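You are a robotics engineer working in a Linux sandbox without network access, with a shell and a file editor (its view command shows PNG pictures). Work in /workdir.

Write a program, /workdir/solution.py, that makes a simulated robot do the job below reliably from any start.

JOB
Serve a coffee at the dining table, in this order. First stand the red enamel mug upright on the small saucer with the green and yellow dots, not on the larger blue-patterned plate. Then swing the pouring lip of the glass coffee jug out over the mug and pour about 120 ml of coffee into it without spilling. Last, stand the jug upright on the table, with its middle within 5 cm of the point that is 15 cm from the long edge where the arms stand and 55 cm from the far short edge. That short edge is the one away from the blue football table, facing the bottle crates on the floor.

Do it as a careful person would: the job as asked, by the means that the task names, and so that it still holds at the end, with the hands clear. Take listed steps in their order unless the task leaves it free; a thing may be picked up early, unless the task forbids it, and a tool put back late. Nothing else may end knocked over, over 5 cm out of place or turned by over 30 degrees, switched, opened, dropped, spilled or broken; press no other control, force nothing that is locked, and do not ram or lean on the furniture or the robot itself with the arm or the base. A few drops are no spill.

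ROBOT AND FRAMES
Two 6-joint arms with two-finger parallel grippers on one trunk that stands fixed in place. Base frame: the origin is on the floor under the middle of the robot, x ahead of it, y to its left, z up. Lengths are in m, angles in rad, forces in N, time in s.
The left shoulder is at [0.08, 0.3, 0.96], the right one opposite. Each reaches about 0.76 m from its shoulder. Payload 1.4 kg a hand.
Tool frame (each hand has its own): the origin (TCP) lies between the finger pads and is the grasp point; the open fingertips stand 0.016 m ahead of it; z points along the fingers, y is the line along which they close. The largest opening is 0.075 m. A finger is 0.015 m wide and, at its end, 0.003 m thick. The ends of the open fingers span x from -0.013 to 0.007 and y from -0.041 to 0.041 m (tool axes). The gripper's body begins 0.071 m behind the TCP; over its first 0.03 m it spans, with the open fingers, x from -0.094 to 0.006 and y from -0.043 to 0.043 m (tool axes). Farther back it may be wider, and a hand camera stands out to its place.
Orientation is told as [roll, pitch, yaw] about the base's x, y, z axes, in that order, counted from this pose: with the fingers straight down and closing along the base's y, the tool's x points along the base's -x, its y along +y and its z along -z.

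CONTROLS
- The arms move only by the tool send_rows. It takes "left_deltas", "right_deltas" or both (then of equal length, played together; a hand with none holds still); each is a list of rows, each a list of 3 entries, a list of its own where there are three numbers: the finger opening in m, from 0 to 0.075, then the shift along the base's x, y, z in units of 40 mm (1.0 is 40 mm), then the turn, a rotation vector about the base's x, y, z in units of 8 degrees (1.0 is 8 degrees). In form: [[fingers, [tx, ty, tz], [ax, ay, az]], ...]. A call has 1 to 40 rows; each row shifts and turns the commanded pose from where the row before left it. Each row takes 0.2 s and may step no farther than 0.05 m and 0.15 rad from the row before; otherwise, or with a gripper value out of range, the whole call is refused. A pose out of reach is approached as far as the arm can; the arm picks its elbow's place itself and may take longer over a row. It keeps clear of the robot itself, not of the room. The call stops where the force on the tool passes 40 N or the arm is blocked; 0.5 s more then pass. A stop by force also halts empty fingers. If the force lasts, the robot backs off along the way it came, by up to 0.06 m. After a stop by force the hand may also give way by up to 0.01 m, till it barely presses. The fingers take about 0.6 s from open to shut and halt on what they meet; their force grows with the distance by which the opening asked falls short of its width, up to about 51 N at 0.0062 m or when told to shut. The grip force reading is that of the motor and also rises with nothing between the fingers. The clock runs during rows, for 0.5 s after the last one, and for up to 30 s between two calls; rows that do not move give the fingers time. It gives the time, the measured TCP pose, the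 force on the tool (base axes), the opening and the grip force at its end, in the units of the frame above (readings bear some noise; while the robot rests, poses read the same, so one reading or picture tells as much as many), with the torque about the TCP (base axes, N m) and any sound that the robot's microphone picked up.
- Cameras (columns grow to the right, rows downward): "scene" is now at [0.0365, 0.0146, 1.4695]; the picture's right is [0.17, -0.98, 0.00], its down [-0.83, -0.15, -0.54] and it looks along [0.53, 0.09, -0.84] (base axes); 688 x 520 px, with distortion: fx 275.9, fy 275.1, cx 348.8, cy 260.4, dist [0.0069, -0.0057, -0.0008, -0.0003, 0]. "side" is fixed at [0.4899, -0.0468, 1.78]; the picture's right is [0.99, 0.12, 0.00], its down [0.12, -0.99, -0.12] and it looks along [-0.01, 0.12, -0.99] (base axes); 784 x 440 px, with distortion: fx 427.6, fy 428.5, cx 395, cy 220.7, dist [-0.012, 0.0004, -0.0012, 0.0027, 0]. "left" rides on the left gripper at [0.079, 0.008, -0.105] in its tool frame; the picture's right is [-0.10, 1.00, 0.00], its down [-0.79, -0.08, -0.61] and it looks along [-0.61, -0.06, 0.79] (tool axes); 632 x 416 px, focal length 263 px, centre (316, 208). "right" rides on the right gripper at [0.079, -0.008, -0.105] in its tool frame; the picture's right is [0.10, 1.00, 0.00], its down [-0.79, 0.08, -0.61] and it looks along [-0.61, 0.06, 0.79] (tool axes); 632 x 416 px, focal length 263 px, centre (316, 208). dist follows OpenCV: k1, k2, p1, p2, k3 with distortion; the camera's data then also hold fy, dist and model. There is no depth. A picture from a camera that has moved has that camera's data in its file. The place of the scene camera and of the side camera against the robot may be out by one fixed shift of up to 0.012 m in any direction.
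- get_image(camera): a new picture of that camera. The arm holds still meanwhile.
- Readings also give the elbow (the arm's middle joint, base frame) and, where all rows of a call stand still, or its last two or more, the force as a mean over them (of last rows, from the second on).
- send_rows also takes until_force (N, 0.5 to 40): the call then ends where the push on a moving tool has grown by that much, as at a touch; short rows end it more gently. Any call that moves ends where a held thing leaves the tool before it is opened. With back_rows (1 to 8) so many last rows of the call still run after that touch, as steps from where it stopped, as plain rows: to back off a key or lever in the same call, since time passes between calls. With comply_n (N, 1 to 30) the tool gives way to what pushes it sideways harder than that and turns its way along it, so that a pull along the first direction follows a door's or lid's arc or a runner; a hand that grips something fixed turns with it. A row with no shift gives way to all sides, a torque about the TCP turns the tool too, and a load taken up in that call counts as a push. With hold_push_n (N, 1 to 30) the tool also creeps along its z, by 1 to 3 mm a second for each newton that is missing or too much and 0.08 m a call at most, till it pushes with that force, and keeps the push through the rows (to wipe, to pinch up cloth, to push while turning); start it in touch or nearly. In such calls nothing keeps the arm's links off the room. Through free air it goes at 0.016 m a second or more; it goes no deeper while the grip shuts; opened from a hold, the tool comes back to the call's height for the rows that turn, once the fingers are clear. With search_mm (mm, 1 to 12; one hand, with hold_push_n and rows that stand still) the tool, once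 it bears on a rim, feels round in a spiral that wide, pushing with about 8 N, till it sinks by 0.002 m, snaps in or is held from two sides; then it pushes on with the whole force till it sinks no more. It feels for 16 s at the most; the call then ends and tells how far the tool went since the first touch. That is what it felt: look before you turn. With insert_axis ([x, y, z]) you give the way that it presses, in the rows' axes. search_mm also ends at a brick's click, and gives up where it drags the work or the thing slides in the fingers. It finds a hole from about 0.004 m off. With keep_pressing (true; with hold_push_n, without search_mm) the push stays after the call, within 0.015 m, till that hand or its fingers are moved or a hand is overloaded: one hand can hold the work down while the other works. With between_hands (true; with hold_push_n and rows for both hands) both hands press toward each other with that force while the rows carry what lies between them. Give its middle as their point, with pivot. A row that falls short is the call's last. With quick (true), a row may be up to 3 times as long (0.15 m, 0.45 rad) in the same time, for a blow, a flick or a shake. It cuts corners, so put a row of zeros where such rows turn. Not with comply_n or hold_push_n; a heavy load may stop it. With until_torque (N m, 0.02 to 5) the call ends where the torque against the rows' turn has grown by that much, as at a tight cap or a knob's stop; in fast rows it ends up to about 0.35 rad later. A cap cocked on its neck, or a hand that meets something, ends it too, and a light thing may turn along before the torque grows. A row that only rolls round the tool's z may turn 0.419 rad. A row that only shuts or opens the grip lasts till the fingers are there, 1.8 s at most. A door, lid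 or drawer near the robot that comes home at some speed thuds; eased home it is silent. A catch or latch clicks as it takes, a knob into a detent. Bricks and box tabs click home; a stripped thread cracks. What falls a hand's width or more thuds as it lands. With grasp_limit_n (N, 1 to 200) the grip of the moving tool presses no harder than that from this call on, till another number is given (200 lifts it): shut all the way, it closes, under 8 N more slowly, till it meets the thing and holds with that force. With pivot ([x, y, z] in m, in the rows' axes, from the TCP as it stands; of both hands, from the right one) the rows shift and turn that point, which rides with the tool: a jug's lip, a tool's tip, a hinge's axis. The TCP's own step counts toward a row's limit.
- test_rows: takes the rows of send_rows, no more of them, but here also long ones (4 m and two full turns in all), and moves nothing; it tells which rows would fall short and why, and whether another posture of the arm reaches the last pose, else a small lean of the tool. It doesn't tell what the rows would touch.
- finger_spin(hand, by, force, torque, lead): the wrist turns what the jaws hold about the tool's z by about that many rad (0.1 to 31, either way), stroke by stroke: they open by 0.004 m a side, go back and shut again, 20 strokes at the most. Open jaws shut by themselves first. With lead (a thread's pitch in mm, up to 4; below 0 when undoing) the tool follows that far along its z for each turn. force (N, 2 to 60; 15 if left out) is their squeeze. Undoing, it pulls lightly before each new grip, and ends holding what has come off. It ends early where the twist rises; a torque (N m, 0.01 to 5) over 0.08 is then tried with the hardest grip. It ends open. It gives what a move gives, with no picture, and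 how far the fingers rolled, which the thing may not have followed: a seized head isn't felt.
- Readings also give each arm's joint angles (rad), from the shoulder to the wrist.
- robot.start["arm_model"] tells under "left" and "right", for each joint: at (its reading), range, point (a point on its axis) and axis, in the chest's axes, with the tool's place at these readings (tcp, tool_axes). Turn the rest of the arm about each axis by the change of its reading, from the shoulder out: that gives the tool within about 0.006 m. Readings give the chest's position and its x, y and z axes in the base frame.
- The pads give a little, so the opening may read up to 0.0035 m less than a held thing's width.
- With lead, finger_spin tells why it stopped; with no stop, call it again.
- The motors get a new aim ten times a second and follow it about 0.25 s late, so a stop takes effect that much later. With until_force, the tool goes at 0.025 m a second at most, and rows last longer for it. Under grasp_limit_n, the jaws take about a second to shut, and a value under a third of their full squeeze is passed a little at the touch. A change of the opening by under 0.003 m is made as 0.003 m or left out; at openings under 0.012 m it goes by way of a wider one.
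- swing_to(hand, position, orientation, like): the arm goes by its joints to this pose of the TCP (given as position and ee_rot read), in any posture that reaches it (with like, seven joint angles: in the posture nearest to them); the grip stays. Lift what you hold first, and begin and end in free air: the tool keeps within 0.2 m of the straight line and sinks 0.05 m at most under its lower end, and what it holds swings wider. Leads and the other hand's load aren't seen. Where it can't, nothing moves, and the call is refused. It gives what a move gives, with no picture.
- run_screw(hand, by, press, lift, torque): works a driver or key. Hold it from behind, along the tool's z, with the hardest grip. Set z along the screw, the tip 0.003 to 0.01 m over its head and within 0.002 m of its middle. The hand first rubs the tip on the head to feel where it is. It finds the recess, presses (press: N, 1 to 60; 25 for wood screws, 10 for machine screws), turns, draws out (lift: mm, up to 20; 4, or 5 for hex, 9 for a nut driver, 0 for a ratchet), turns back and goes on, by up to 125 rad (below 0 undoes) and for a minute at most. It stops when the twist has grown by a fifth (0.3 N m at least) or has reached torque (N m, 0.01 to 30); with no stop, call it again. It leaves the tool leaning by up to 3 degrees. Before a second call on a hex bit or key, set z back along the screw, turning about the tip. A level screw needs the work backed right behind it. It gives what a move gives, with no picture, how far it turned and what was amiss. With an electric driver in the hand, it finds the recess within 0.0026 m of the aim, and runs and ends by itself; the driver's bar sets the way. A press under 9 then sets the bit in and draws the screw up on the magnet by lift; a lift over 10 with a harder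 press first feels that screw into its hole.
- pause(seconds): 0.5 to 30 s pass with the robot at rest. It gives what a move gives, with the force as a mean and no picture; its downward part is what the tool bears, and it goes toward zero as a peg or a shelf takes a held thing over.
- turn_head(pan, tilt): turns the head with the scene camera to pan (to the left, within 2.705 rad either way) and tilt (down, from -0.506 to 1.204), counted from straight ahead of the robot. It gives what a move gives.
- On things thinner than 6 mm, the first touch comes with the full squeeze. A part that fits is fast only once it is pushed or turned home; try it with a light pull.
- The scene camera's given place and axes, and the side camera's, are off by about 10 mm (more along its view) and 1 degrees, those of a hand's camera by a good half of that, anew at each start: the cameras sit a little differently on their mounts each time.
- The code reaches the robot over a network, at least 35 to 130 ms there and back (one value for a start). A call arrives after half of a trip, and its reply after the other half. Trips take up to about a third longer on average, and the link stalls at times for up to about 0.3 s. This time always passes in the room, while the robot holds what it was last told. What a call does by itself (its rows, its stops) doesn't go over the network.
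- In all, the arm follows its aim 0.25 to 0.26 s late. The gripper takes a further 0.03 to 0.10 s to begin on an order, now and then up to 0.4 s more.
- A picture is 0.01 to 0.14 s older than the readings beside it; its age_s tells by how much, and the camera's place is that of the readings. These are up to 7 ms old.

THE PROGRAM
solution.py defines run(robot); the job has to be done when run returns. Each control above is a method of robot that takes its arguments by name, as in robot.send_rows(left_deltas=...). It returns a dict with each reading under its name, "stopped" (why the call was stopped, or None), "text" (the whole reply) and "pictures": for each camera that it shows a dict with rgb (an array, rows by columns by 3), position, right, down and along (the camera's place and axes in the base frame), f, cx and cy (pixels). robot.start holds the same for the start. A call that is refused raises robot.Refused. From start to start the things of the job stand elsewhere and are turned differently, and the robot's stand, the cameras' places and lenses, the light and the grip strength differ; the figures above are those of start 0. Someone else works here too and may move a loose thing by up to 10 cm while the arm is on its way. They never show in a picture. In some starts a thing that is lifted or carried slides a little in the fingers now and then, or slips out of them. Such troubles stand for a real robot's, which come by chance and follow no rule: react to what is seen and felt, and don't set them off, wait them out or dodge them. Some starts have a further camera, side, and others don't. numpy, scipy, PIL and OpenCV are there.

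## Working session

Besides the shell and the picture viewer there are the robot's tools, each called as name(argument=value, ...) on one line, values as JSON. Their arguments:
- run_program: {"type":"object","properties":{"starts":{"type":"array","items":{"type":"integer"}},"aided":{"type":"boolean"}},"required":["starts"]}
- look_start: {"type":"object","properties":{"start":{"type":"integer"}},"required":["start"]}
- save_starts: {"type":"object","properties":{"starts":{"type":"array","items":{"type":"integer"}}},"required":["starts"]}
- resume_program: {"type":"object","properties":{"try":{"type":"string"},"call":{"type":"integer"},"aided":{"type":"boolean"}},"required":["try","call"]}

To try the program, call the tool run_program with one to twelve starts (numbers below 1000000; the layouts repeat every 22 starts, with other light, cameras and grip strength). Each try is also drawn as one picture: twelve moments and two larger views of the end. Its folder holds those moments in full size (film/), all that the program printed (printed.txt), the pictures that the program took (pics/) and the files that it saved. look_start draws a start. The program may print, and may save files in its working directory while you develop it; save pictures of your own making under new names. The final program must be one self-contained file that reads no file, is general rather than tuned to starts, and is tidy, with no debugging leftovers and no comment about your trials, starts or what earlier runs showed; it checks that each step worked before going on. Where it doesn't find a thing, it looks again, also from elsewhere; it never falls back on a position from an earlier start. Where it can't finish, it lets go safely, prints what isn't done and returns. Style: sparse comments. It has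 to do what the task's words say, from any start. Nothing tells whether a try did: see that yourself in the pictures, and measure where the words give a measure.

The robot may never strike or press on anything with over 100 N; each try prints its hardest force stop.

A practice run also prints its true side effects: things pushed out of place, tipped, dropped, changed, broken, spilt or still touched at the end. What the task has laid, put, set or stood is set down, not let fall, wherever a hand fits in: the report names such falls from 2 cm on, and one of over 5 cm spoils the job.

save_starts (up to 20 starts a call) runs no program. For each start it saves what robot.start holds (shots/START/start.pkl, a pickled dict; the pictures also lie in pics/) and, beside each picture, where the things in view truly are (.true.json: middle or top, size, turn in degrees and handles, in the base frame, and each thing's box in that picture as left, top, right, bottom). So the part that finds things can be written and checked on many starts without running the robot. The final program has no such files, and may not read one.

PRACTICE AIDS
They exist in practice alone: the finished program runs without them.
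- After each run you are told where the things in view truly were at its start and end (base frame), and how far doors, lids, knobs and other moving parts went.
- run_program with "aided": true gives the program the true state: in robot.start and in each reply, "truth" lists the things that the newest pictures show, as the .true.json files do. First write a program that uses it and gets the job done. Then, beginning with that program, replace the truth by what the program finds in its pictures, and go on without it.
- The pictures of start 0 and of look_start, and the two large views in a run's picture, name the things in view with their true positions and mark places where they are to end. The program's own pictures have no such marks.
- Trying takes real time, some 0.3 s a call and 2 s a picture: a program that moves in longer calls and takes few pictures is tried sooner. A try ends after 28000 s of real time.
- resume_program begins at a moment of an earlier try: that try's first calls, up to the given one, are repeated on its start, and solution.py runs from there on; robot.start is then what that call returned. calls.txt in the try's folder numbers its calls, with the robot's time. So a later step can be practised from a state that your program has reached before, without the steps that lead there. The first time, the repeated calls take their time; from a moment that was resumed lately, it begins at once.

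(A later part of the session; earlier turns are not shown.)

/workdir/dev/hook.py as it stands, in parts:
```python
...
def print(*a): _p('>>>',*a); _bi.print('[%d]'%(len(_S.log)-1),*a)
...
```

run_program(starts=[275,276,277,278,279,280,281,282,283,284,285,286], aided=false)

```text
start 275: the program ran to its end; ended at 205 s after 103 calls; force stops 0; side effects: none; picture: runs/123_start275/film.png
truly, at the start (base frame, m): enamel mug middle [0.478, 0.275, 0.799], turned -18.0 degrees; painted saucer middle [0.426, 0.092, 0.772], turned -125.0 degrees; coffee jug middle [0.622, -0.169, 0.812], turned 140.0 degrees; dining table top [0.742, 0.177, 0.76], turned 45.0 degrees; green chilli sauce bottle middle [0.558, 0.361, 0.837], turned -45.0 degrees; citronella candle middle [0.424, 0.495, 0.802], turned 45.0 degrees; blue-rimmed glass middle [0.18, 0.491, 0.818], turned 55.0 degrees; palm basket middle [0.721, 0.199, 0.796], turned 45.0 degrees; tostada middle [0.721, 0.198, 0.783], turned -135.0 degrees; tostada middle [0.72, 0.198, 0.779], turned 45.0 degrees; tostada middle [0.72, 0.199, 0.771], turned -99.0 degrees; four-six domino middle [0.812, -0.284, 0.765], turned -169.0 degrees; painted plate middle [0.622, 0.651, 0.772], turned 120.0 degrees; blue-rimmed glass middle [0.428, 0.739, 0.818], turned -136.0 degrees
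truly, at the end (base frame, m): enamel mug middle [0.434, 0.097, 0.807], turned 38.0 degrees; painted saucer middle [0.426, 0.092, 0.772], turned -125.0 degrees; coffee jug middle [0.673, -0.134, 0.812], turned -39.0 degrees; dining table top [0.742, 0.177, 0.76], turned 45.0 degrees; blue-rimmed glass middle [0.18, 0.491, 0.818], turned 55.0 degrees; citronella candle middle [0.424, 0.495, 0.802], turned 45.0 degrees; blue-rimmed glass middle [0.428, 0.739, 0.818], turned -136.0 degrees; green chilli sauce bottle middle [0.558, 0.361, 0.837], turned -45.0 degrees

start 276: the program ran to its end; ended at 227 s after 120 calls; force stops 0; side effects: none; picture: runs/123_start276/film.png
truly, at the start (base frame, m): enamel mug middle [0.588, 0.334, 0.799], turned -110.0 degrees; painted saucer middle [0.555, 0.06, 0.772], turned -23.0 degrees; coffee jug middle [0.689, -0.202, 0.812], turned -91.0 degrees; dining table top [0.85, -0.15, 0.76], turned 0.0 degrees; four-six domino middle [0.573, -0.525, 0.765], turned 146.0 degrees; six-six domino middle [0.652, -0.514, 0.765], turned -169.0 degrees; blue-rimmed glass middle [0.675, 0.47, 0.818], turned 10.0 degrees; blank-one domino middle [0.578, -0.606, 0.765], turned -111.0 degrees; one-three domino middle [0.66, -0.598, 0.765], turned 95.0 degrees; blank-two domino middle [0.735, -0.518, 0.765], turned 143.0 degrees; one-two domino middle [0.586, -0.686, 0.765], turned 72.0 degrees
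truly, at the end (base frame, m): enamel mug middle [0.531, 0.053, 0.807], turned -175.0 degrees; painted saucer middle [0.555, 0.06, 0.772], turned -23.0 degrees; coffee jug middle [0.561, -0.32, 0.812], turned -78.0 degrees; dining table top [0.85, -0.15, 0.76], turned 0.0 degrees; four-six domino middle [0.573, -0.525, 0.765], turned 146.0 degrees; blank-one domino middle [0.578, -0.606, 0.765], turned -111.0 degrees
the right arm stopped: stopped in row 16 (right hand): the held thing left the tool; the commanded pose is now the measured one

start 277: the program ran to its end; ended at 201 s after 98 calls; force stops 0; side effects: none; picture: runs/123_start277/film.png
truly, at the start (base frame, m): enamel mug middle [0.509, 0.337, 0.799], turned 127.0 degrees; painted saucer middle [0.53, -0.01, 0.772], turned -85.0 degrees; coffee jug middle [0.525, -0.331, 0.812], turned 30.0 degrees; dining table top [0.85, -0.2, 0.76], turned 0.0 degrees; four-six domino middle [0.573, -0.575, 0.765], turned 146.0 degrees; blue-rimmed glass middle [0.675, 0.42, 0.818], turned 10.0 degrees; six-six domino middle [0.652, -0.564, 0.765], turned -169.0 degrees; blank-one domino middle [0.578, -0.656, 0.765], turned -111.0 degrees; blank-two domino middle [0.735, -0.568, 0.765], turned 143.0 degrees
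truly, at the end (base frame, m): enamel mug middle [0.511, -0.02, 0.807], turned 177.0 degrees; painted saucer middle [0.53, -0.01, 0.772], turned -85.0 degrees; coffee jug middle [0.574, -0.392, 0.812], turned 10.0 degrees; dining table top [0.85, -0.2, 0.76], turned 0.0 degrees; four-six domino middle [0.573, -0.575, 0.765], turned 146.0 degrees

start 278: the program ran to its end; ended at 199 s after 96 calls; force stops 0; side effects: none; picture: runs/123_start278/film.png
truly, at the start (base frame, m): enamel mug middle [0.662, 0.3, 0.799], turned -28.0 degrees; painted saucer middle [0.54, 0.077, 0.772], turned -91.0 degrees; coffee jug middle [0.672, -0.138, 0.812], turned -86.0 degrees; dining table top [0.9, 0.05, 0.76], turned 0.0 degrees; four-six domino middle [0.623, -0.325, 0.765], turned 146.0 degrees; blank-one domino middle [0.628, -0.406, 0.765], turned -111.0 degrees; six-six domino middle [0.702, -0.314, 0.765], turned -169.0 degrees; one-three domino middle [0.71, -0.398, 0.765], turned 95.0 degrees; two-six domino middle [0.625, -0.568, 0.765], turned 58.0 degrees; two-five domino middle [0.713, -0.483, 0.765], turned 116.0 degrees; blank-two domino middle [0.785, -0.318, 0.765], turned 143.0 degrees; three-four domino middle [0.786, -0.4, 0.765], turned 100.0 degrees; two-two domino middle [0.716, -0.577, 0.765], turned -17.0 degrees; blank-three domino middle [0.785, -0.477, 0.765], turned 155.0 degrees
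truly, at the end (base frame, m): enamel mug middle [0.552, 0.066, 0.807], turned -11.0 degrees; painted saucer middle [0.54, 0.077, 0.772], turned -91.0 degrees; coffee jug middle [0.634, -0.129, 0.812], turned 29.0 degrees; dining table top [0.9, 0.05, 0.76], turned 0.0 degrees

start 279: the program ran to its end; ended at 269 s after 141 calls; force stops 0; side effects: none; picture: runs/123_start279/film.png
truly, at the start (base frame, m): enamel mug middle [0.561, 0.198, 0.799], turned 27.0 degrees; painted saucer middle [0.552, 0.021, 0.772], turned -105.0 degrees; coffee jug middle [0.617, -0.304, 0.812], turned -105.0 degrees; dining table top [0.9, -0.15, 0.76], turned 0.0 degrees; four-six domino middle [0.623, -0.525, 0.765], turned 146.0 degrees; six-six domino middle [0.702, -0.514, 0.765], turned -169.0 degrees; blank-one domino middle [0.628, -0.606, 0.765], turned -111.0 degrees; green chilli sauce bottle middle [0.784, 0.18, 0.837], turned -90.0 degrees; one-three domino middle [0.71, -0.598, 0.765], turned 95.0 degrees
truly, at the end (base frame, m): enamel mug middle [0.561, 0.022, 0.807], turned 15.0 degrees; painted saucer middle [0.552, 0.021, 0.772], turned -105.0 degrees; coffee jug middle [0.616, -0.329, 0.812], turned -80.0 degrees; dining table top [0.9, -0.15, 0.76], turned 0.0 degrees
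the right arm stopped: stopped in row 12 (right hand): the held thing left the tool; the commanded pose is now the measured one
the grip on the jug is not sound

start 280: the program ran to its end; ended at 214 s after 106 calls; force stops 0; side effects: none; picture: runs/123_start280/film.png
truly, at the start (base frame, m): enamel mug middle [0.551, 0.201, 0.799], turned 127.0 degrees; painted saucer middle [0.559, -0.03, 0.772], turned 180.0 degrees; coffee jug middle [0.592, -0.32, 0.812], turned -178.0 degrees; dining table top [0.9, -0.15, 0.76], turned 0.0 degrees; four-six domino middle [0.623, -0.525, 0.765], turned 146.0 degrees; blue-rimmed glass middle [0.725, 0.47, 0.818], turned 10.0 degrees; six-six domino middle [0.702, -0.514, 0.765], turned -169.0 degrees; blank-one domino middle [0.628, -0.606, 0.765], turned -111.0 degrees; one-three domino middle [0.71, -0.598, 0.765], turned 95.0 degrees
truly, at the end (base frame, m): enamel mug middle [0.539, -0.032, 0.807], turned 164.0 degrees; painted saucer middle [0.559, -0.03, 0.772], turned 180.0 degrees; coffee jug middle [0.621, -0.322, 0.812], turned -78.0 degrees; dining table top [0.9, -0.15, 0.76], turned 0.0 degrees

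start 281: the program ran to its end; ended at 197 s after 101 calls; force stops 0; side effects: none; picture: runs/123_start281/film.png
truly, at the start (base frame, m): enamel mug middle [0.6, 0.158, 0.799], turned -132.0 degrees; painted saucer middle [0.527, -0.032, 0.772], turned -119.0 degrees; coffee jug middle [0.501, -0.272, 0.812], turned 103.0 degrees; dining table top [0.85, -0.2, 0.76], turned 0.0 degrees; blue-rimmed glass middle [0.675, 0.42, 0.818], turned 10.0 degrees; four-six domino middle [0.573, -0.575, 0.765], turned 146.0 degrees; six-six domino middle [0.652, -0.564, 0.765], turned -169.0 degrees; green chilli sauce bottle middle [0.747, 0.13, 0.837], turned -90.0 degrees; palm basket middle [0.747, -0.1, 0.796], turned 0.0 degrees; tostada middle [0.747, -0.1, 0.783], turned 180.0 degrees; tostada middle [0.747, -0.1, 0.779], turned 0.0 degrees; tostada middle [0.747, -0.1, 0.775], turned 36.0 degrees; tostada middle [0.747, -0.1, 0.771], turned -144.0 degrees; blank-one domino middle [0.578, -0.656, 0.765], turned -111.0 degrees; blank-two domino middle [0.735, -0.568, 0.765], turned 143.0 degrees
truly, at the end (base frame, m): enamel mug middle [0.511, -0.044, 0.807], turned -163.0 degrees; painted saucer middle [0.527, -0.032, 0.772], turned -119.0 degrees; coffee jug middle [0.582, -0.369, 0.812], turned 12.0 degrees; dining table top [0.85, -0.2, 0.76], turned 0.0 degrees; four-six domino middle [0.573, -0.575, 0.765], turned 146.0 degrees

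start 282: the program ran to its end; ended at 196 s after 98 calls; force stops 0; side effects: none; picture: runs/123_start282/film.png
truly, at the start (base frame, m): enamel mug middle [0.639, 0.245, 0.799], turned -7.0 degrees; painted saucer middle [0.532, -0.026, 0.772], turned -122.0 degrees; coffee jug middle [0.517, -0.297, 0.812], turned -99.0 degrees; four-six domino middle [0.573, -0.525, 0.765], turned 146.0 degrees; blue-rimmed glass middle [0.675, 0.47, 0.818], turned 10.0 degrees; six-six domino middle [0.652, -0.514, 0.765], turned -169.0 degrees; blank-one domino middle [0.578, -0.606, 0.765], turned -111.0 degrees; one-three domino middle [0.66, -0.598, 0.765], turned 95.0 degrees; green chilli sauce bottle middle [0.791, 0.18, 0.837], turned -90.0 degrees; blank-two domino middle [0.735, -0.518, 0.765], turned 143.0 degrees; one-two domino middle [0.586, -0.686, 0.765], turned 72.0 degrees
truly, at the end (base frame, m): enamel mug middle [0.542, -0.034, 0.807], turned -4.0 degrees; painted saucer middle [0.532, -0.026, 0.772], turned -122.0 degrees; coffee jug middle [0.587, -0.315, 0.812], turned 23.0 degrees; dining table top [0.85, -0.15, 0.76], turned 0.0 degrees; four-six domino middle [0.573, -0.525, 0.765], turned 146.0 degrees; blank-one domino middle [0.578, -0.606, 0.765], turned -111.0 degrees

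start 283: the program ran to its end; ended at 219 s after 99 calls; force stops 0; side effects: none; picture: runs/123_start283/film.png
truly, at the start (base frame, m): enamel mug middle [0.585, 0.147, 0.799], turned -97.0 degrees; painted saucer middle [0.459, -0.161, 0.772], turned -123.0 degrees; coffee jug middle [0.57, -0.466, 0.812], turned -3.0 degrees; dining table top [0.8, -0.35, 0.76], turned 0.0 degrees; blue-rimmed glass middle [0.625, 0.27, 0.818], turned 10.0 degrees; palm basket middle [0.8, -0.195, 0.796], turned 0.0 degrees; tostada middle [0.8, -0.195, 0.783], turned -180.0 degrees; tostada middle [0.8, -0.195, 0.779], turned 0.0 degrees; tostada middle [0.8, -0.195, 0.775], turned 36.0 degrees; tostada middle [0.8, -0.195, 0.771], turned -144.0 degrees
truly, at the end (base frame, m): enamel mug middle [0.439, -0.17, 0.807], turned -174.0 degrees; painted saucer middle [0.459, -0.161, 0.772], turned -123.0 degrees; coffee jug middle [0.526, -0.541, 0.812], turned -12.0 degrees; dining table top [0.8, -0.35, 0.76], turned 0.0 degrees
the load has slipped in the right hand

start 284: the program ran to its end; ended at 254 s after 120 calls; force stops 0; side effects: none; picture: runs/123_start284/film.png
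truly, at the start (base frame, m): enamel mug middle [0.522, -0.006, 0.799], turned -1.0 degrees; painted saucer middle [0.486, -0.161, 0.772], turned 69.0 degrees; coffee jug middle [0.467, -0.447, 0.812], turned 173.0 degrees; dining table top [0.8, -0.2, 0.76], turned 0.0 degrees; blue-rimmed glass middle [0.625, 0.42, 0.818], turned 10.0 degrees; four-six domino middle [0.523, -0.575, 0.765], turned 146.0 degrees; six-six domino middle [0.602, -0.564, 0.765], turned -169.0 degrees; blank-one domino middle [0.528, -0.656, 0.765], turned -111.0 degrees; blank-two domino middle [0.685, -0.568, 0.765], turned 143.0 degrees; citronella candle middle [0.8, 0.25, 0.802], turned 0.0 degrees; palm basket middle [0.8, -0.239, 0.796], turned 0.0 degrees; tostada middle [0.8, -0.239, 0.783], turned -180.0 degrees; tostada middle [0.8, -0.239, 0.779], turned 0.0 degrees; tostada middle [0.8, -0.239, 0.775], turned 36.0 degrees; tostada middle [0.8, -0.239, 0.771], turned -144.0 degrees; one-three domino middle [0.61, -0.648, 0.765], turned 95.0 degrees
truly, at the end (base frame, m): enamel mug middle [0.5, -0.166, 0.807], turned -4.0 degrees; painted saucer middle [0.486, -0.161, 0.772], turned 69.0 degrees; coffee jug middle [0.532, -0.393, 0.812], turned -1.0 degrees; dining table top [0.8, -0.2, 0.76], turned 0.0 degrees; four-six domino middle [0.523, -0.575, 0.765], turned 146.0 degrees; blank-one domino middle [0.528, -0.656, 0.765], turned -111.0 degrees

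start 285: the program ran to its end; ended at 230 s after 122 calls; force stops 0; side effects: none; picture: runs/123_start285/film.png
truly, at the start (base frame, m): enamel mug middle [0.607, 0.286, 0.799], turned -71.0 degrees; painted saucer middle [0.546, 0.055, 0.772], turned -82.0 degrees; coffee jug middle [0.594, -0.184, 0.812], turned -28.0 degrees; dining table top [0.9, -0.05, 0.76], turned 0.0 degrees; four-six domino middle [0.623, -0.425, 0.765], turned 146.0 degrees; blank-one domino middle [0.628, -0.506, 0.765], turned -111.0 degrees; six-six domino middle [0.702, -0.414, 0.765], turned -169.0 degrees; one-three domino middle [0.71, -0.498, 0.765], turned 95.0 degrees; one-two domino middle [0.636, -0.586, 0.765], turned 72.0 degrees; green chilli sauce bottle middle [0.808, 0.28, 0.837], turned -90.0 degrees; blank-two domino middle [0.785, -0.418, 0.765], turned 143.0 degrees; blue-rimmed glass middle [0.725, 0.57, 0.818], turned 10.0 degrees; two-five domino middle [0.713, -0.583, 0.765], turned 116.0 degrees; two-six domino middle [0.625, -0.668, 0.765], turned 58.0 degrees
truly, at the end (base frame, m): enamel mug middle [0.56, 0.052, 0.807], turned -2.0 degrees; painted saucer middle [0.546, 0.055, 0.772], turned -82.0 degrees; coffee jug middle [0.615, -0.225, 0.812], turned 20.0 degrees; dining table top [0.9, -0.05, 0.76], turned 0.0 degrees

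start 286: the program ran to its end; ended at 194 s after 98 calls; force stops 0; side effects: none; picture: runs/123_start286/film.png
truly, at the start (base frame, m): enamel mug middle [0.479, 0.267, 0.799], turned -42.0 degrees; painted saucer middle [0.509, 0.034, 0.772], turned -30.0 degrees; coffee jug middle [0.663, -0.167, 0.812], turned -56.0 degrees; dining table top [0.813, 0.177, 0.76], turned 45.0 degrees; green chilli sauce bottle middle [0.558, 0.388, 0.837], turned -45.0 degrees; citronella candle middle [0.495, 0.495, 0.802], turned 45.0 degrees; blue-rimmed glass middle [0.251, 0.491, 0.818], turned 55.0 degrees; palm basket middle [0.721, 0.226, 0.796], turned 45.0 degrees; tostada middle [0.721, 0.225, 0.783], turned -135.0 degrees; tostada middle [0.72, 0.225, 0.779], turned 45.0 degrees; tostada middle [0.721, 0.225, 0.775], turned 81.0 degrees; tostada middle [0.72, 0.226, 0.771], turned -99.0 degrees
truly, at the end (base frame, m): enamel mug middle [0.519, 0.037, 0.807], turned 38.0 degrees; painted saucer middle [0.509, 0.034, 0.772], turned -30.0 degrees; coffee jug middle [0.729, -0.142, 0.812], turned -21.0 degrees; dining table top [0.813, 0.177, 0.76], turned 45.0 degrees; blue-rimmed glass middle [0.251, 0.491, 0.818], turned 55.0 degrees; citronella candle middle [0.495, 0.495, 0.802], turned 45.0 degrees; green chilli sauce bottle middle [0.558, 0.388, 0.837], turned -45.0 degrees; blue-rimmed glass middle [0.499, 0.739, 0.818], turned -136.0 degrees
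```

```bash
cd /workdir; cat dev/level.py | head -60; time OMP_NUM_THREADS=1 python dev/level.py 123; for n in 276 279 283 284 285; do echo == $n; cat runs/123_start$n/printed.txt; done
python - <<'E'
import numpy as np
D={275:((.673,-.134),(.742,.177,45)),276:((.561,-.32),(.85,-.15,0)),277:((.574,-.392),(.85,-.2,0)),278:((.634,-.129),(.9,.05,0)),279:((.616,-.329),(.9,-.15,0)),280:((.621,-.322),(.9,-.15,0)),281:((.582,-.369),(.85,-.2,0)),282:((.587,-.315),(.85,-.15,0)),283:((.526,-.541),(.8,-.35,0)),284:((.532,-.393),(.8,-.2,0)),285:((.615,-.225),(.9,-.05,0)),286:((.729,-.142),(.813,.177,45))}
for n,(j,t) in D.items():
    o=(-.071,-.311) if t[2] else (-.27,-.17); print(n,round(1e3*np.hypot(j[0]-t[0]-o[0],j[1]-t[1]-o[1])),end='; ')
E
```

```text
# offline: coffee level from the last close view of each run, with a montage for checking by eye
import sys,glob,json,re,numpy as np,cv2
sys.path.insert(0,'/workdir')
import solution as S
from PIL import Image
def load(p):
    d=json.load(open(p[:-4]+'.json')); d['rgb']=np.array(Image.open(p).convert('RGB')); return d
tiles=[]
for r in sorted(sum((glob.glob('runs/%s_*'%a) for a in sys.argv[1:]),[]),key=lambda s:(s[5:8],int(s.split('start')[1]))):
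    pics=sorted(p for p in glob.glob(r+'/pics/*.png') if 'left' in p or 'right' in p)
    # the watcher: a run of pictures by one hand from the same place
    pos=[np.array(json.load(open(p[:-4]+'.json'))['position']) for p in pics]
    idx=[i for i in range(2,len(pics)) if np.linalg.norm(pos[i]-pos[i-1])<0.003 and np.linalg.norm(pos[i]-pos[i-2])<0.003 and pos[i][2]>1.0]
    if not idx: print(r[5:],'no pour'); continue
    p=pics[idx[-1]]; d=load(p); v=S.View(d)
    mug=S.Mug()
    rgb=d['rgb'].astype(float); red=((rgb[...,0]>1.9*rgb[...,1])&(rgb[...,0]>1.9*rgb[...,2])&(rgb[...,0]>50)).astype(np.uint8)
    n,lab,st,cen=cv2.connectedComponentsWithStats(cv2.morphologyEx(red,cv2.MORPH_CLOSE,np.ones((9,9),np.uint8)))
    best=S.NO_FIT
    for k in np.argsort(-st[1:,4])[:4]+1:
        ray=v.ray(cen[k]); 
        if ray[2]>-0.05: continue
        q=v.pose.p+ray*(0.81-v.pose.p[2])/ray[2]
        if np.linalg.norm(q-v.pose.p)>0.7: continue
        f=S.fit_near(v,mug.body,S.upright([q[0],q[1],S.TABLE_Z+S.SEAT[2]],0),S.FIRST_LOOK)
        f=S.fit_near(v,mug.body,f.pose,S.FIRST_LOOK)
        if f.quality>best.quality: best=f
    ml=S.coffee_in_mug(v,best.pose)
    print(r[5:],p.split('/')[-1],'q %.2f'%best.quality,'ml %.0f'%ml)
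    c=v.project(best.pose(0.06*S.Z)); z=4; h=36
    x0,y0=int(c[0])-h,int(c[1])-h
    im=cv2.resize(cv2.copyMakeBorder(d['rgb'],100,100,100,100,0)[y0+100:y0+100+2*h,x0+100:x0+100+2*h],None,fx=z,fy=z,interpolation=cv2.INTER_CUBIC)
    im=(255*(im/255.)**0.6).astype(np.uint8)
    facing=S.heading(best.pose.inverse(v.pose.p))
    for vol,col in((90,(0,255,255)),(120,(0,255,0)),(150,(255,255,0))):
        hz=S.MUG_FLOOR+vol/1e6/np.pi/S.MUG_BORE**2
        w=best.pose(S.ring(S.MUG_BORE,hz,72)[24:49:4]@S.turn(S.Z,facing+np.pi).T)
        for u in v.project(w): cv2.circle(im,tuple(int(round(t)) for t in ((u-[x0,y0]+0.5)*z-0.5)),1,col,-1)
    cv2.putText(im,'%s %.0f ml'%(r.split('start')[1],ml),(4,16),0,0.55,(255,255,255),2)
    tiles.append(im)
while len(tiles)%4: tiles.append(0*tiles[0])
Image.fromarray(np.vstack([np.hstack(tiles[i:i+4]) for i in range(0,len(tiles),4)])).save('v/level.png')
123_start275 118_left.png q 0.70 ml 123
123_start276 113_left.png q 0.77 ml 112
123_start277 111_left.png q 0.70 ml 122
123_start278 109_left.png q 0.72 ml 121
123_start279 160_left.png q 0.76 ml 128
123_start280 121_left.png q 0.74 ml 120
123_start281 115_left.png q 0.72 ml 126
123_start282 110_left.png q 0.72 ml 123
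123_start283 114_left.png q 0.70 ml 140
123_start284 137_left.png q 0.74 ml 117
123_start285 114_left.png q 0.72 ml 116
123_start286 111_left.png q 0.73 ml 126
== 276
the right arm stopped: stopped in row 16 (right hand): the held thing left the tool; the commanded pose is now the measured one
== 279
the right arm stopped: stopped in row 12 (right hand): the held thing left the tool; the commanded pose is now the measured one
the grip on the jug is not sound
== 283
the load has slipped in the right hand
== 284
== 285
275 2; 276 19; 277 23; 278 10; 279 17; 280 9; 281 2; 282 9; 283 21; 284 23; 285 16; 286 15; 
real	0m35.989s
user	0m35.251s
sys	0m0.497s
```

View /workdir/runs/123_start279/film.png

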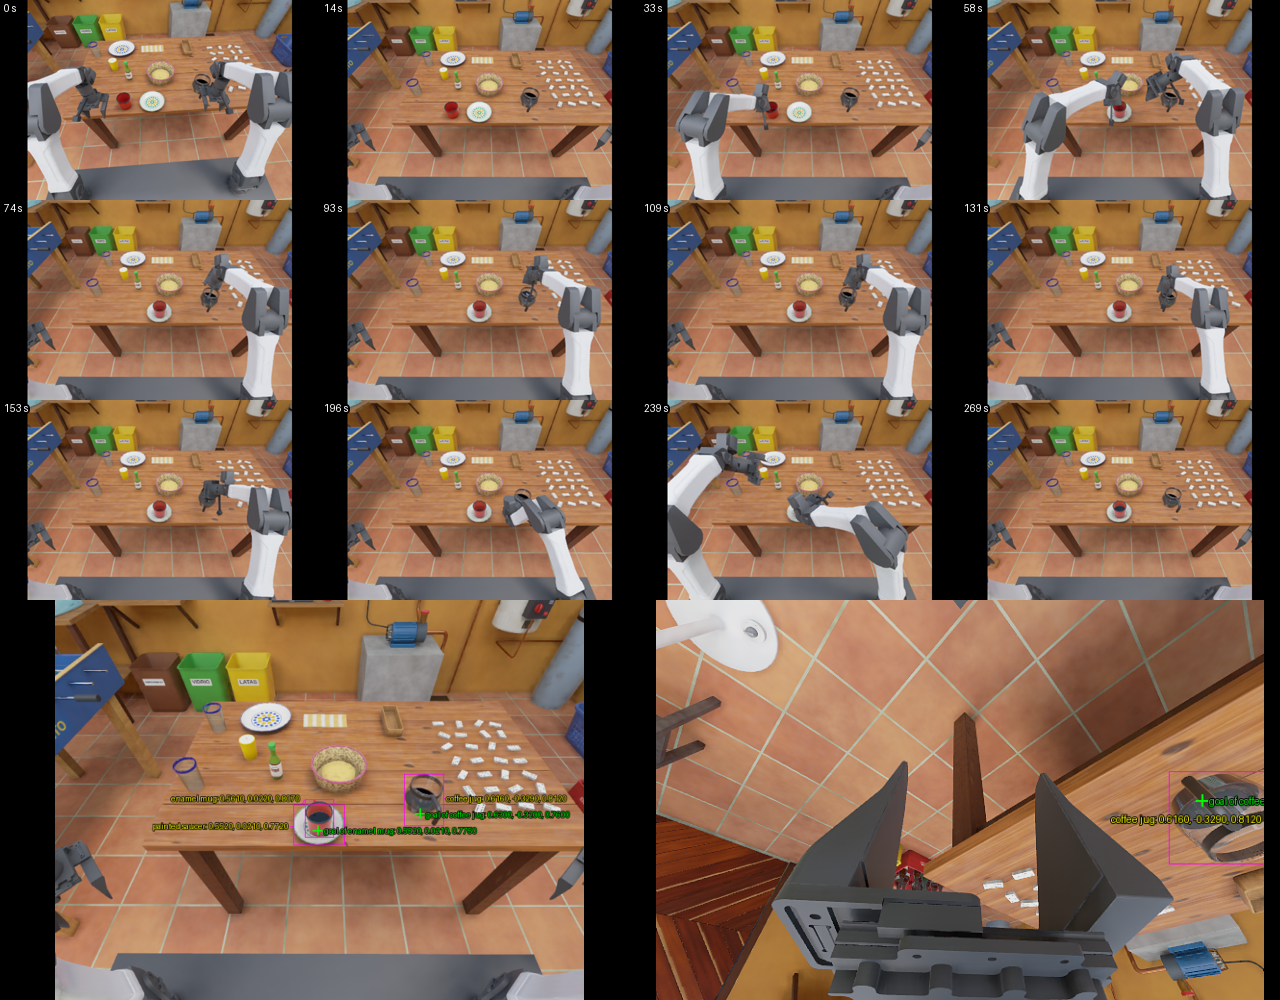

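View /workdir/v/level.png

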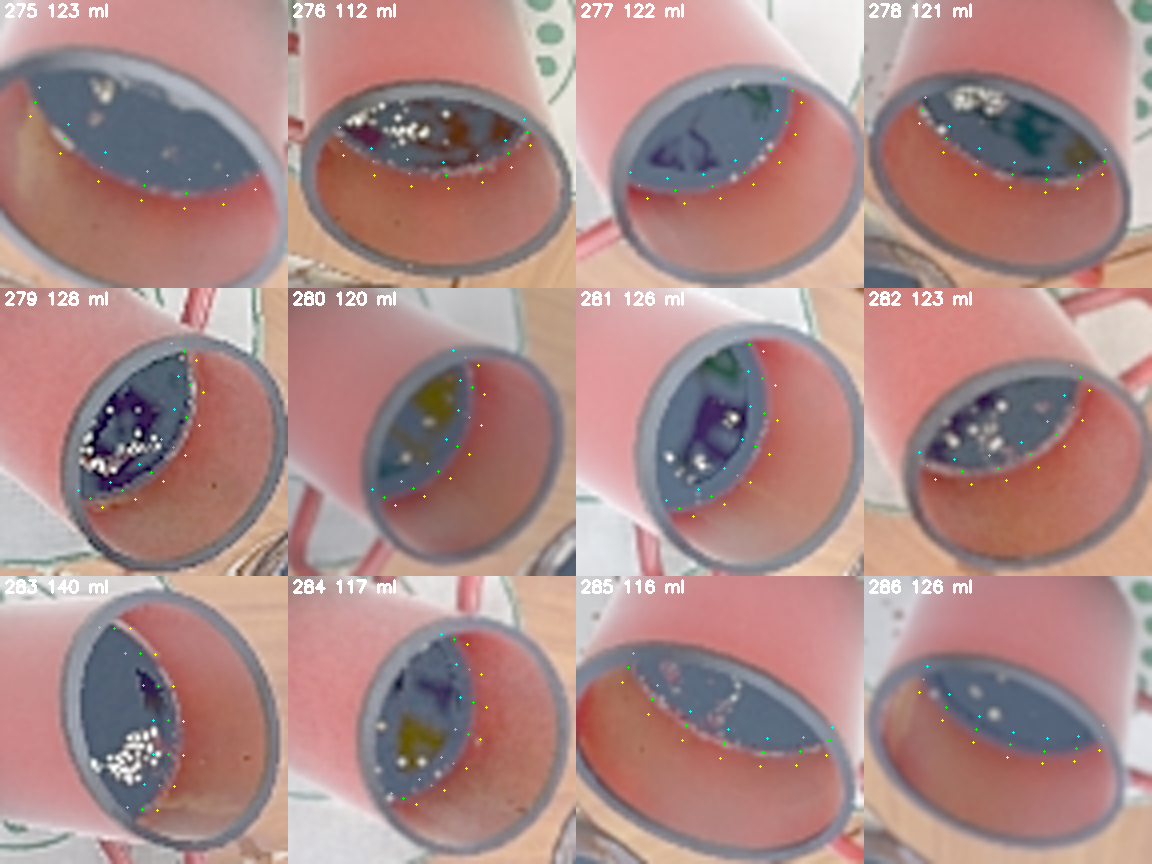

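```bash
cd /workdir && for n in 276 279; do echo == $n; grep -n -B2 -A1 "left the tool" runs/123_start$n/calls.txt | cut -c1-260; done; echo; tail -45 runs/123_start283/calls.txt | cut -c1-170; grep -n "def pour" -A75 src/f_job.py | head -170
```

```text
== 276
== 279

55 89.3 s get_image
56 97.2 s send_rows
57 103.9 s send_rows
58 111.0 s send_rows
59 118.2 s send_rows
60 119.7 s send_rows
61 121.9 s send_rows
62 127.3 s send_rows
63 127.3 s get_image
64 136.3 s send_rows
65 136.4 s get_image
66 139.4 s send_rows
67 140.4 s send_rows
68 140.4 s get_image
69 142.3 s send_rows
70 142.5 s get_image
71 144.0 s send_rows
72 144.9 s send_rows
73 145.9 s send_rows
74 145.9 s get_image
75 148.0 s send_rows
76 148.0 s get_image
77 156.0 s send_rows
78 162.7 s send_rows
79 166.1 s send_rows
80 166.1 s get_image
81 171.1 s send_rows
82 171.1 s get_image
83 173.2 s send_rows
84 173.3 s get_image
85 175.1 s send_rows
86 175.2 s get_image
87 180.7 s send_rows
88 180.8 s get_image
89 183.5 s send_rows
90 183.6 s get_image
91 189.4 s send_rows
92 189.5 s get_image
93 195.4 s send_rows
94 202.0 s send_rows
95 210.0 s send_rows
96 211.6 s send_rows
97 213.7 s send_rows
98 219.1 s send_rows
99 219.2 s get_image
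309:    def pour(self, arm, held, azimuth):
310-        """Pour in doses; between them the other hand's camera reads the mug and steers the lip."""
311-        watcher, mug, rim = self.rig.other(arm), self.mug.pose, self.mug.pose(MUG_TOP * Z)
312-        self.travel(watcher, watch_pour(self.room, arm, self.jug, rim, held, azimuth)[0])
313-        arm.check_hold()
314-        held = tipped(arm.wedged).inverse @ held
315-        arm.move(arm.own(pouring(rim, azimuth, READY_TILT) @ held), speed=0.06, spin=0.35)
316-        self.onset = self.onset or rad(56.3 - 850 * (np.median(self.depths) - 0.044))
317-        link, misreadings, attempt, dosed = None, [0.0], 0, False
318-        while attempt < 7 and self.onset < rad(80):
319-            view, felt = self.watch_mug(watcher), arm.common(arm.pose) @ held.inverse
320-            if self.poured > WANTED_ML - 8:
321-                self.served = True
322-                return
323-            arm.check_hold()
324-            if not link and apart(mug, see(view, self.saucer, self.saucer.body, mug + -SEAT, NEXT_LOOK)) > 0.03:
325-                raise Trouble("the mug is off the saucer")
326-            jug = see(view, self.jug, jug_mouth, felt, IN_OTHER_HAND if link else FIRST_LOOK, link and link @ felt)
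327-            if norm((lowest_of_rim(jug) - lowest_of_rim(felt))[:2]) > 0.045 + 0.005 * self.setbacks:
328-                raise Trouble("the lip is not where the arm should have it")
329-            link = jug @ felt.inverse
330-            if not dosed:
331-                misreadings.append(jug.tilt - felt.tilt)
332-                tilt = felt.tilt + np.mean(misreadings) + rad(2)
333-            rest, extra = max(tilt, self.onset - rad(12)), min(WANTED_ML - self.poured, 75) / ML_PER_RAD
334-            miss = pouring(rim, azimuth, tilt)(JUG_LIP) - lowest_of_rim(jug)
335-            dose = tipping(arm.aim, held, azimuth, tilt, dose_tilts(tilt, self.onset, extra))
336-            aimed = rest - tilt < rad(3) and norm(miss) < 0.005 + 0.001 * attempt
337-            if aimed and slack(arm.hand, dose, arm.load).min() > -0.03:
338-                self.dose(arm, dose)
339-                self.onset, attempt, dosed = self.onset + extra, 0, True
340-            else:
341-                aim = arm.aim + miss * (1 if attempt == 0 else 0.75)
342-                dose = tipping(aim, held, azimuth, tilt, dose_tilts(rest, self.onset, extra))
343-                lip = (aim @ held.inverse)(JUG_LIP)
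344-                swing = relief(arm, dose, lip, [Z])
345-                arm.move(dose[-1].turned(turn(swing), lip), speed=0.05, spin=0.2)
346-                tilt, azimuth, attempt = rest, azimuth + swing[2], attempt + 1
347-        raise Trouble("the lip does not come over the mug" if attempt else "no more coffee comes")
348-
349-    def dose(self, arm, poses):
350-        try:
351-            arm.send(braced(arm.hand, poses, arm.load))
352-        except Trouble:
353-            arm.move(poses[-1])
354-            raise
355-
356-    def put_jug(self, arm, grip, over, lean):
357-        """Stand the jug on its goal or as near to it as this hand can; with the mug still to fill, where it stood."""
358-        room, jug, watcher = self.room, self.jug, self.rig.other(arm)
359-        # Of a jug that has tipped in the fingers, the table rights the last few degrees.
360-        pitch = np.clip(arm.wedged - rad(12), 0, LEAN)
361-        held, lean = tipped(pitch).inverse @ grip, max(lean - pitch, 0)
362-        here = arm.common(arm.aim) @ held.inverse
363-        if norm((here(JUG_LIP) - over(JUG_LIP))[:2]) > 0.1:
364-            over = upright(here.p + 0.02 * Z, here.yaw)
365-        goal, yaw = (self.table(JUG_GOAL), over.yaw) if self.served else (jug.pose(JUG_MIDDLE), jug.pose.yaw)
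366-        stands, costs = free_stands(room, jug, goal)
367-        off, stands = norm(stands.p - goal), stands @ Pose(-JUG_MIDDLE)
368-        costs += stand_costs(room, arm, jug, held, stands, lean) + 0.5 * abs(wrap(stands.yaw - yaw))
369-        again = remoteness(jug, stands) + fetch_costs(room, arm, jug, grip, stands)
370-        costs += (off > 0.001) * (3 + 10 * off + room.doubt(stands) + again)
371-        best = np.argsort(costs)[:8]
372-        routes, extra = zip(*(plan_carry(room, arm, jug, held, stands[i], over, lean) for i in best))
373-        i = np.argmin(costs[best] + extra)
374-        route = [*routes[i][::-1], *(stands[best[i]] + [0.008 * Z, 0 * Z])]
375-        try:
376-            if here.up @ level(here.yaw) > sin(READY_TILT - rad(8)):
377-                arm.send(arm.course([arm.aim + 0.02 * Z, arm.own(route[0] @ held)], 0.06, 0.35) + [arm.resting()])
378-            self.travel(watcher, parked(watcher))
379-            self.carry(arm, jug, held, route, True)
380-        except Trouble as trouble:
381-            print(trouble)
382-            arm.failures.append(arm.aim.up)
383-
384-    def place_jug(self):
```

```bash
cd /workdir && cat dev/pics.py | head -30; ls runs/123_start283/pics | grep png | tail -14 | tr '\n' ' '; grep -n "def dose_tilts" -A16 solution.py; grep -n "ML_PER_RAD\b.*=\|WANTED_ML.*=" solution.py | head -3; grep -n "def watch_mug" -A22 solution.py; sed -n 20,62p runs/123_start276/calls.txt | tr '\n' ';'; echo;  sed -n 20,80p runs/123_start279/calls.txt | tr '\n' ';'
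```

```text
# pics.py run n1 n2 ...: montage of a try's own pictures
import sys,glob
from PIL import Image, ImageDraw
fs=[glob.glob('%s/pics/%03d_*.png'%(sys.argv[1],int(n)))[0] for n in sys.argv[2:]]
cols=2 if len(fs) in(2,4) else 3 if len(fs)<10 else 4; w=1500//cols if cols>2 else 690; h=int(w*0.757)
M=Image.new('RGB',(w*cols,h*((len(fs)+cols-1)//cols)))
for i,f in enumerate(fs):
    im=Image.open(f).convert('RGB')
    if 'scene' not in f: im=im.rotate(180)
    im=im.resize((w,int(im.height*w/im.width)),Image.BICUBIC); ImageDraw.Draw(im).text((3,3),f.split('/')[-1],fill=(255,255,0)); M.paste(im,(w*(i%cols),h*(i//cols)))
M.save('v/a.png')
079_scene.png 082_right.png 085_right.png 087_right.png 092_right.png 094_right.png 100_left.png 102_left.png 104_left.png 107_left.png 109_left.png 111_left.png 114_left.png 123_scene.png 1283:def dose_tilts(rest, onset, extra):
1284-    """A short, full stream, since a trickle would run down the glass; then time for the waves to die down."""
1285-    start = onset + rad(7)
1286-    return np.r_[np.linspace(rest, start, 4)[1:3], np.linspace(start + extra, start, 1 + int(extra / 0.0267))[::-1],
1287-                 np.linspace(start + extra, rest, 4)[1:], [rest] * 7]
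1288-
1289-
1290-class Job:
1291-    def __init__(self, robot):
1292-        self.rig = Rig(robot)
1293-        self.things = self.mug, self.saucer, self.jug = Mug(), Saucer(), Jug()
1294-        self.table = self.room = self.pan = self.onset = None
1295-        self.depths, self.poured, self.served, self.surveyed, self.toppled = [], 0.0, False, False, False
1296-        self.setbacks = self.strokes = 0
1297-
1298-    # ------------------------------------------------------------ looking
1299-
1251:WANTED_ML = 120
1252:ML_PER_RAD = 600
1546:    def watch_mug(self, watcher):
1547-        """The watching hand's view, set right by the mug that it shows."""
1548-        view, mug = watcher.look(), self.mug.pose
1549-        seen = see(view, self.mug, self.mug.body, mug, FIRST_LOOK)
1550-        view.pose = view.pose.turned(between(seen.up, Z), seen.p) + (mug.p - seen.p)
1551-        self.poured = coffee_in_mug(view, mug)
1552-        self.jug.weight = Jug.weight - 0.0098 * self.poured
1553-        view.cover_balls(mug.place(self.mug.balls))
1554-        return view
1555-
1556-    def pour(self, arm, held, azimuth):
1557-        """Pour in doses; between them the other hand's camera reads the mug and steers the lip."""
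1558-        watcher, mug, rim = self.rig.other(arm), self.mug.pose, self.mug.pose(MUG_TOP * Z)
1559-        self.travel(watcher, watch_pour(self.room, arm, self.jug, rim, held, azimuth)[0])
1560-        arm.check_hold()
1561-        held = tipped(arm.wedged).inverse @ held
1562-        arm.move(arm.own(pouring(rim, azimuth, READY_TILT) @ held), speed=0.06, spin=0.35)
1563-        self.onset = self.onset or rad(56.3 - 850 * (np.median(self.depths) - 0.044))
1564-        link, misreadings, attempt, dosed = None, [0.0], 0, False
1565-        while attempt < 7 and self.onset < rad(80):
1566-            view, felt = self.watch_mug(watcher), arm.common(arm.pose) @ held.inverse
1567-            if self.poured > WANTED_ML - 8:
1568-                self.served = True
20 27.1 s send_rows;21 28.2 s send_rows;22 28.2 s get_image;23 30.0 s send_rows;24 30.1 s get_image;25 32.2 s send_rows;26 32.3 s get_image;27 37.5 s send_rows;28 40.8 s send_rows;29 45.5 s send_rows;30 45.6 s get_image;31 48.3 s send_rows;32 50.0 s send_rows;33 51.0 s send_rows;34 51.9 s send_rows;35 52.0 s get_image;36 53.5 s send_rows;37 54.7 s send_rows;38 56.4 s send_rows;39 58.6 s send_rows;40 62.5 s send_rows;41 67.2 s send_rows;42 67.2 s get_image;43 75.2 s send_rows;44 75.2 s get_image;45 78.3 s send_rows;46 79.2 s send_rows;47 80.2 s send_rows;48 80.3 s get_image;49 82.0 s send_rows;50 83.0 s send_rows;51 83.9 s send_rows;52 83.9 s get_image;53 85.3 s send_rows;54 86.3 s send_rows;55 87.2 s send_rows;56 87.3 s get_image;57 89.0 s send_rows;58 89.0 s get_image;59 93.9 s send_rows;60 95.4 s send_rows;61 97.6 s send_rows;62 101.4 s send_rows;
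20 28.5 s send_rows;21 28.6 s get_image;22 30.5 s send_rows;23 30.6 s get_image;24 32.8 s send_rows;25 32.9 s get_image;26 36.9 s send_rows;27 40.2 s send_rows;28 44.5 s send_rows;29 44.6 s get_image;30 47.2 s send_rows;31 49.0 s send_rows;32 50.1 s send_rows;33 51.1 s send_rows;34 51.2 s get_image;35 52.6 s send_rows;36 53.8 s send_rows;37 55.4 s send_rows;38 57.6 s send_rows;39 61.9 s send_rows;40 66.2 s send_rows;41 66.3 s get_image;42 74.0 s send_rows;43 74.1 s get_image;44 77.1 s send_rows;45 78.1 s send_rows;46 79.1 s send_rows;47 79.2 s get_image;48 81.2 s send_rows;49 82.2 s send_rows;50 83.2 s send_rows;51 83.3 s get_image;52 85.0 s send_rows;53 86.0 s send_rows;54 87.0 s send_rows;55 87.1 s get_image;56 89.1 s send_rows;57 89.2 s get_image;58 93.3 s send_rows;59 94.9 s send_rows;60 97.2 s send_rows;61 101.0 s send_rows;62 101.1 s get_image;63 109.0 s send_rows;64 109.1 s get_image;65 112.0 s send_rows;66 113.0 s send_rows;67 114.0 s send_rows;68 114.1 s get_image;69 116.1 s send_rows;70 117.1 s send_rows;71 118.1 s send_rows;72 118.2 s get_image;73 121.7 s send_rows;74 122.8 s send_rows;75 123.8 s send_rows;76 123.8 s get_image;77 126.0 s send_rows;78 126.1 s get_image;79 131.2 s send_rows;80 133.4 s send_rows;
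```

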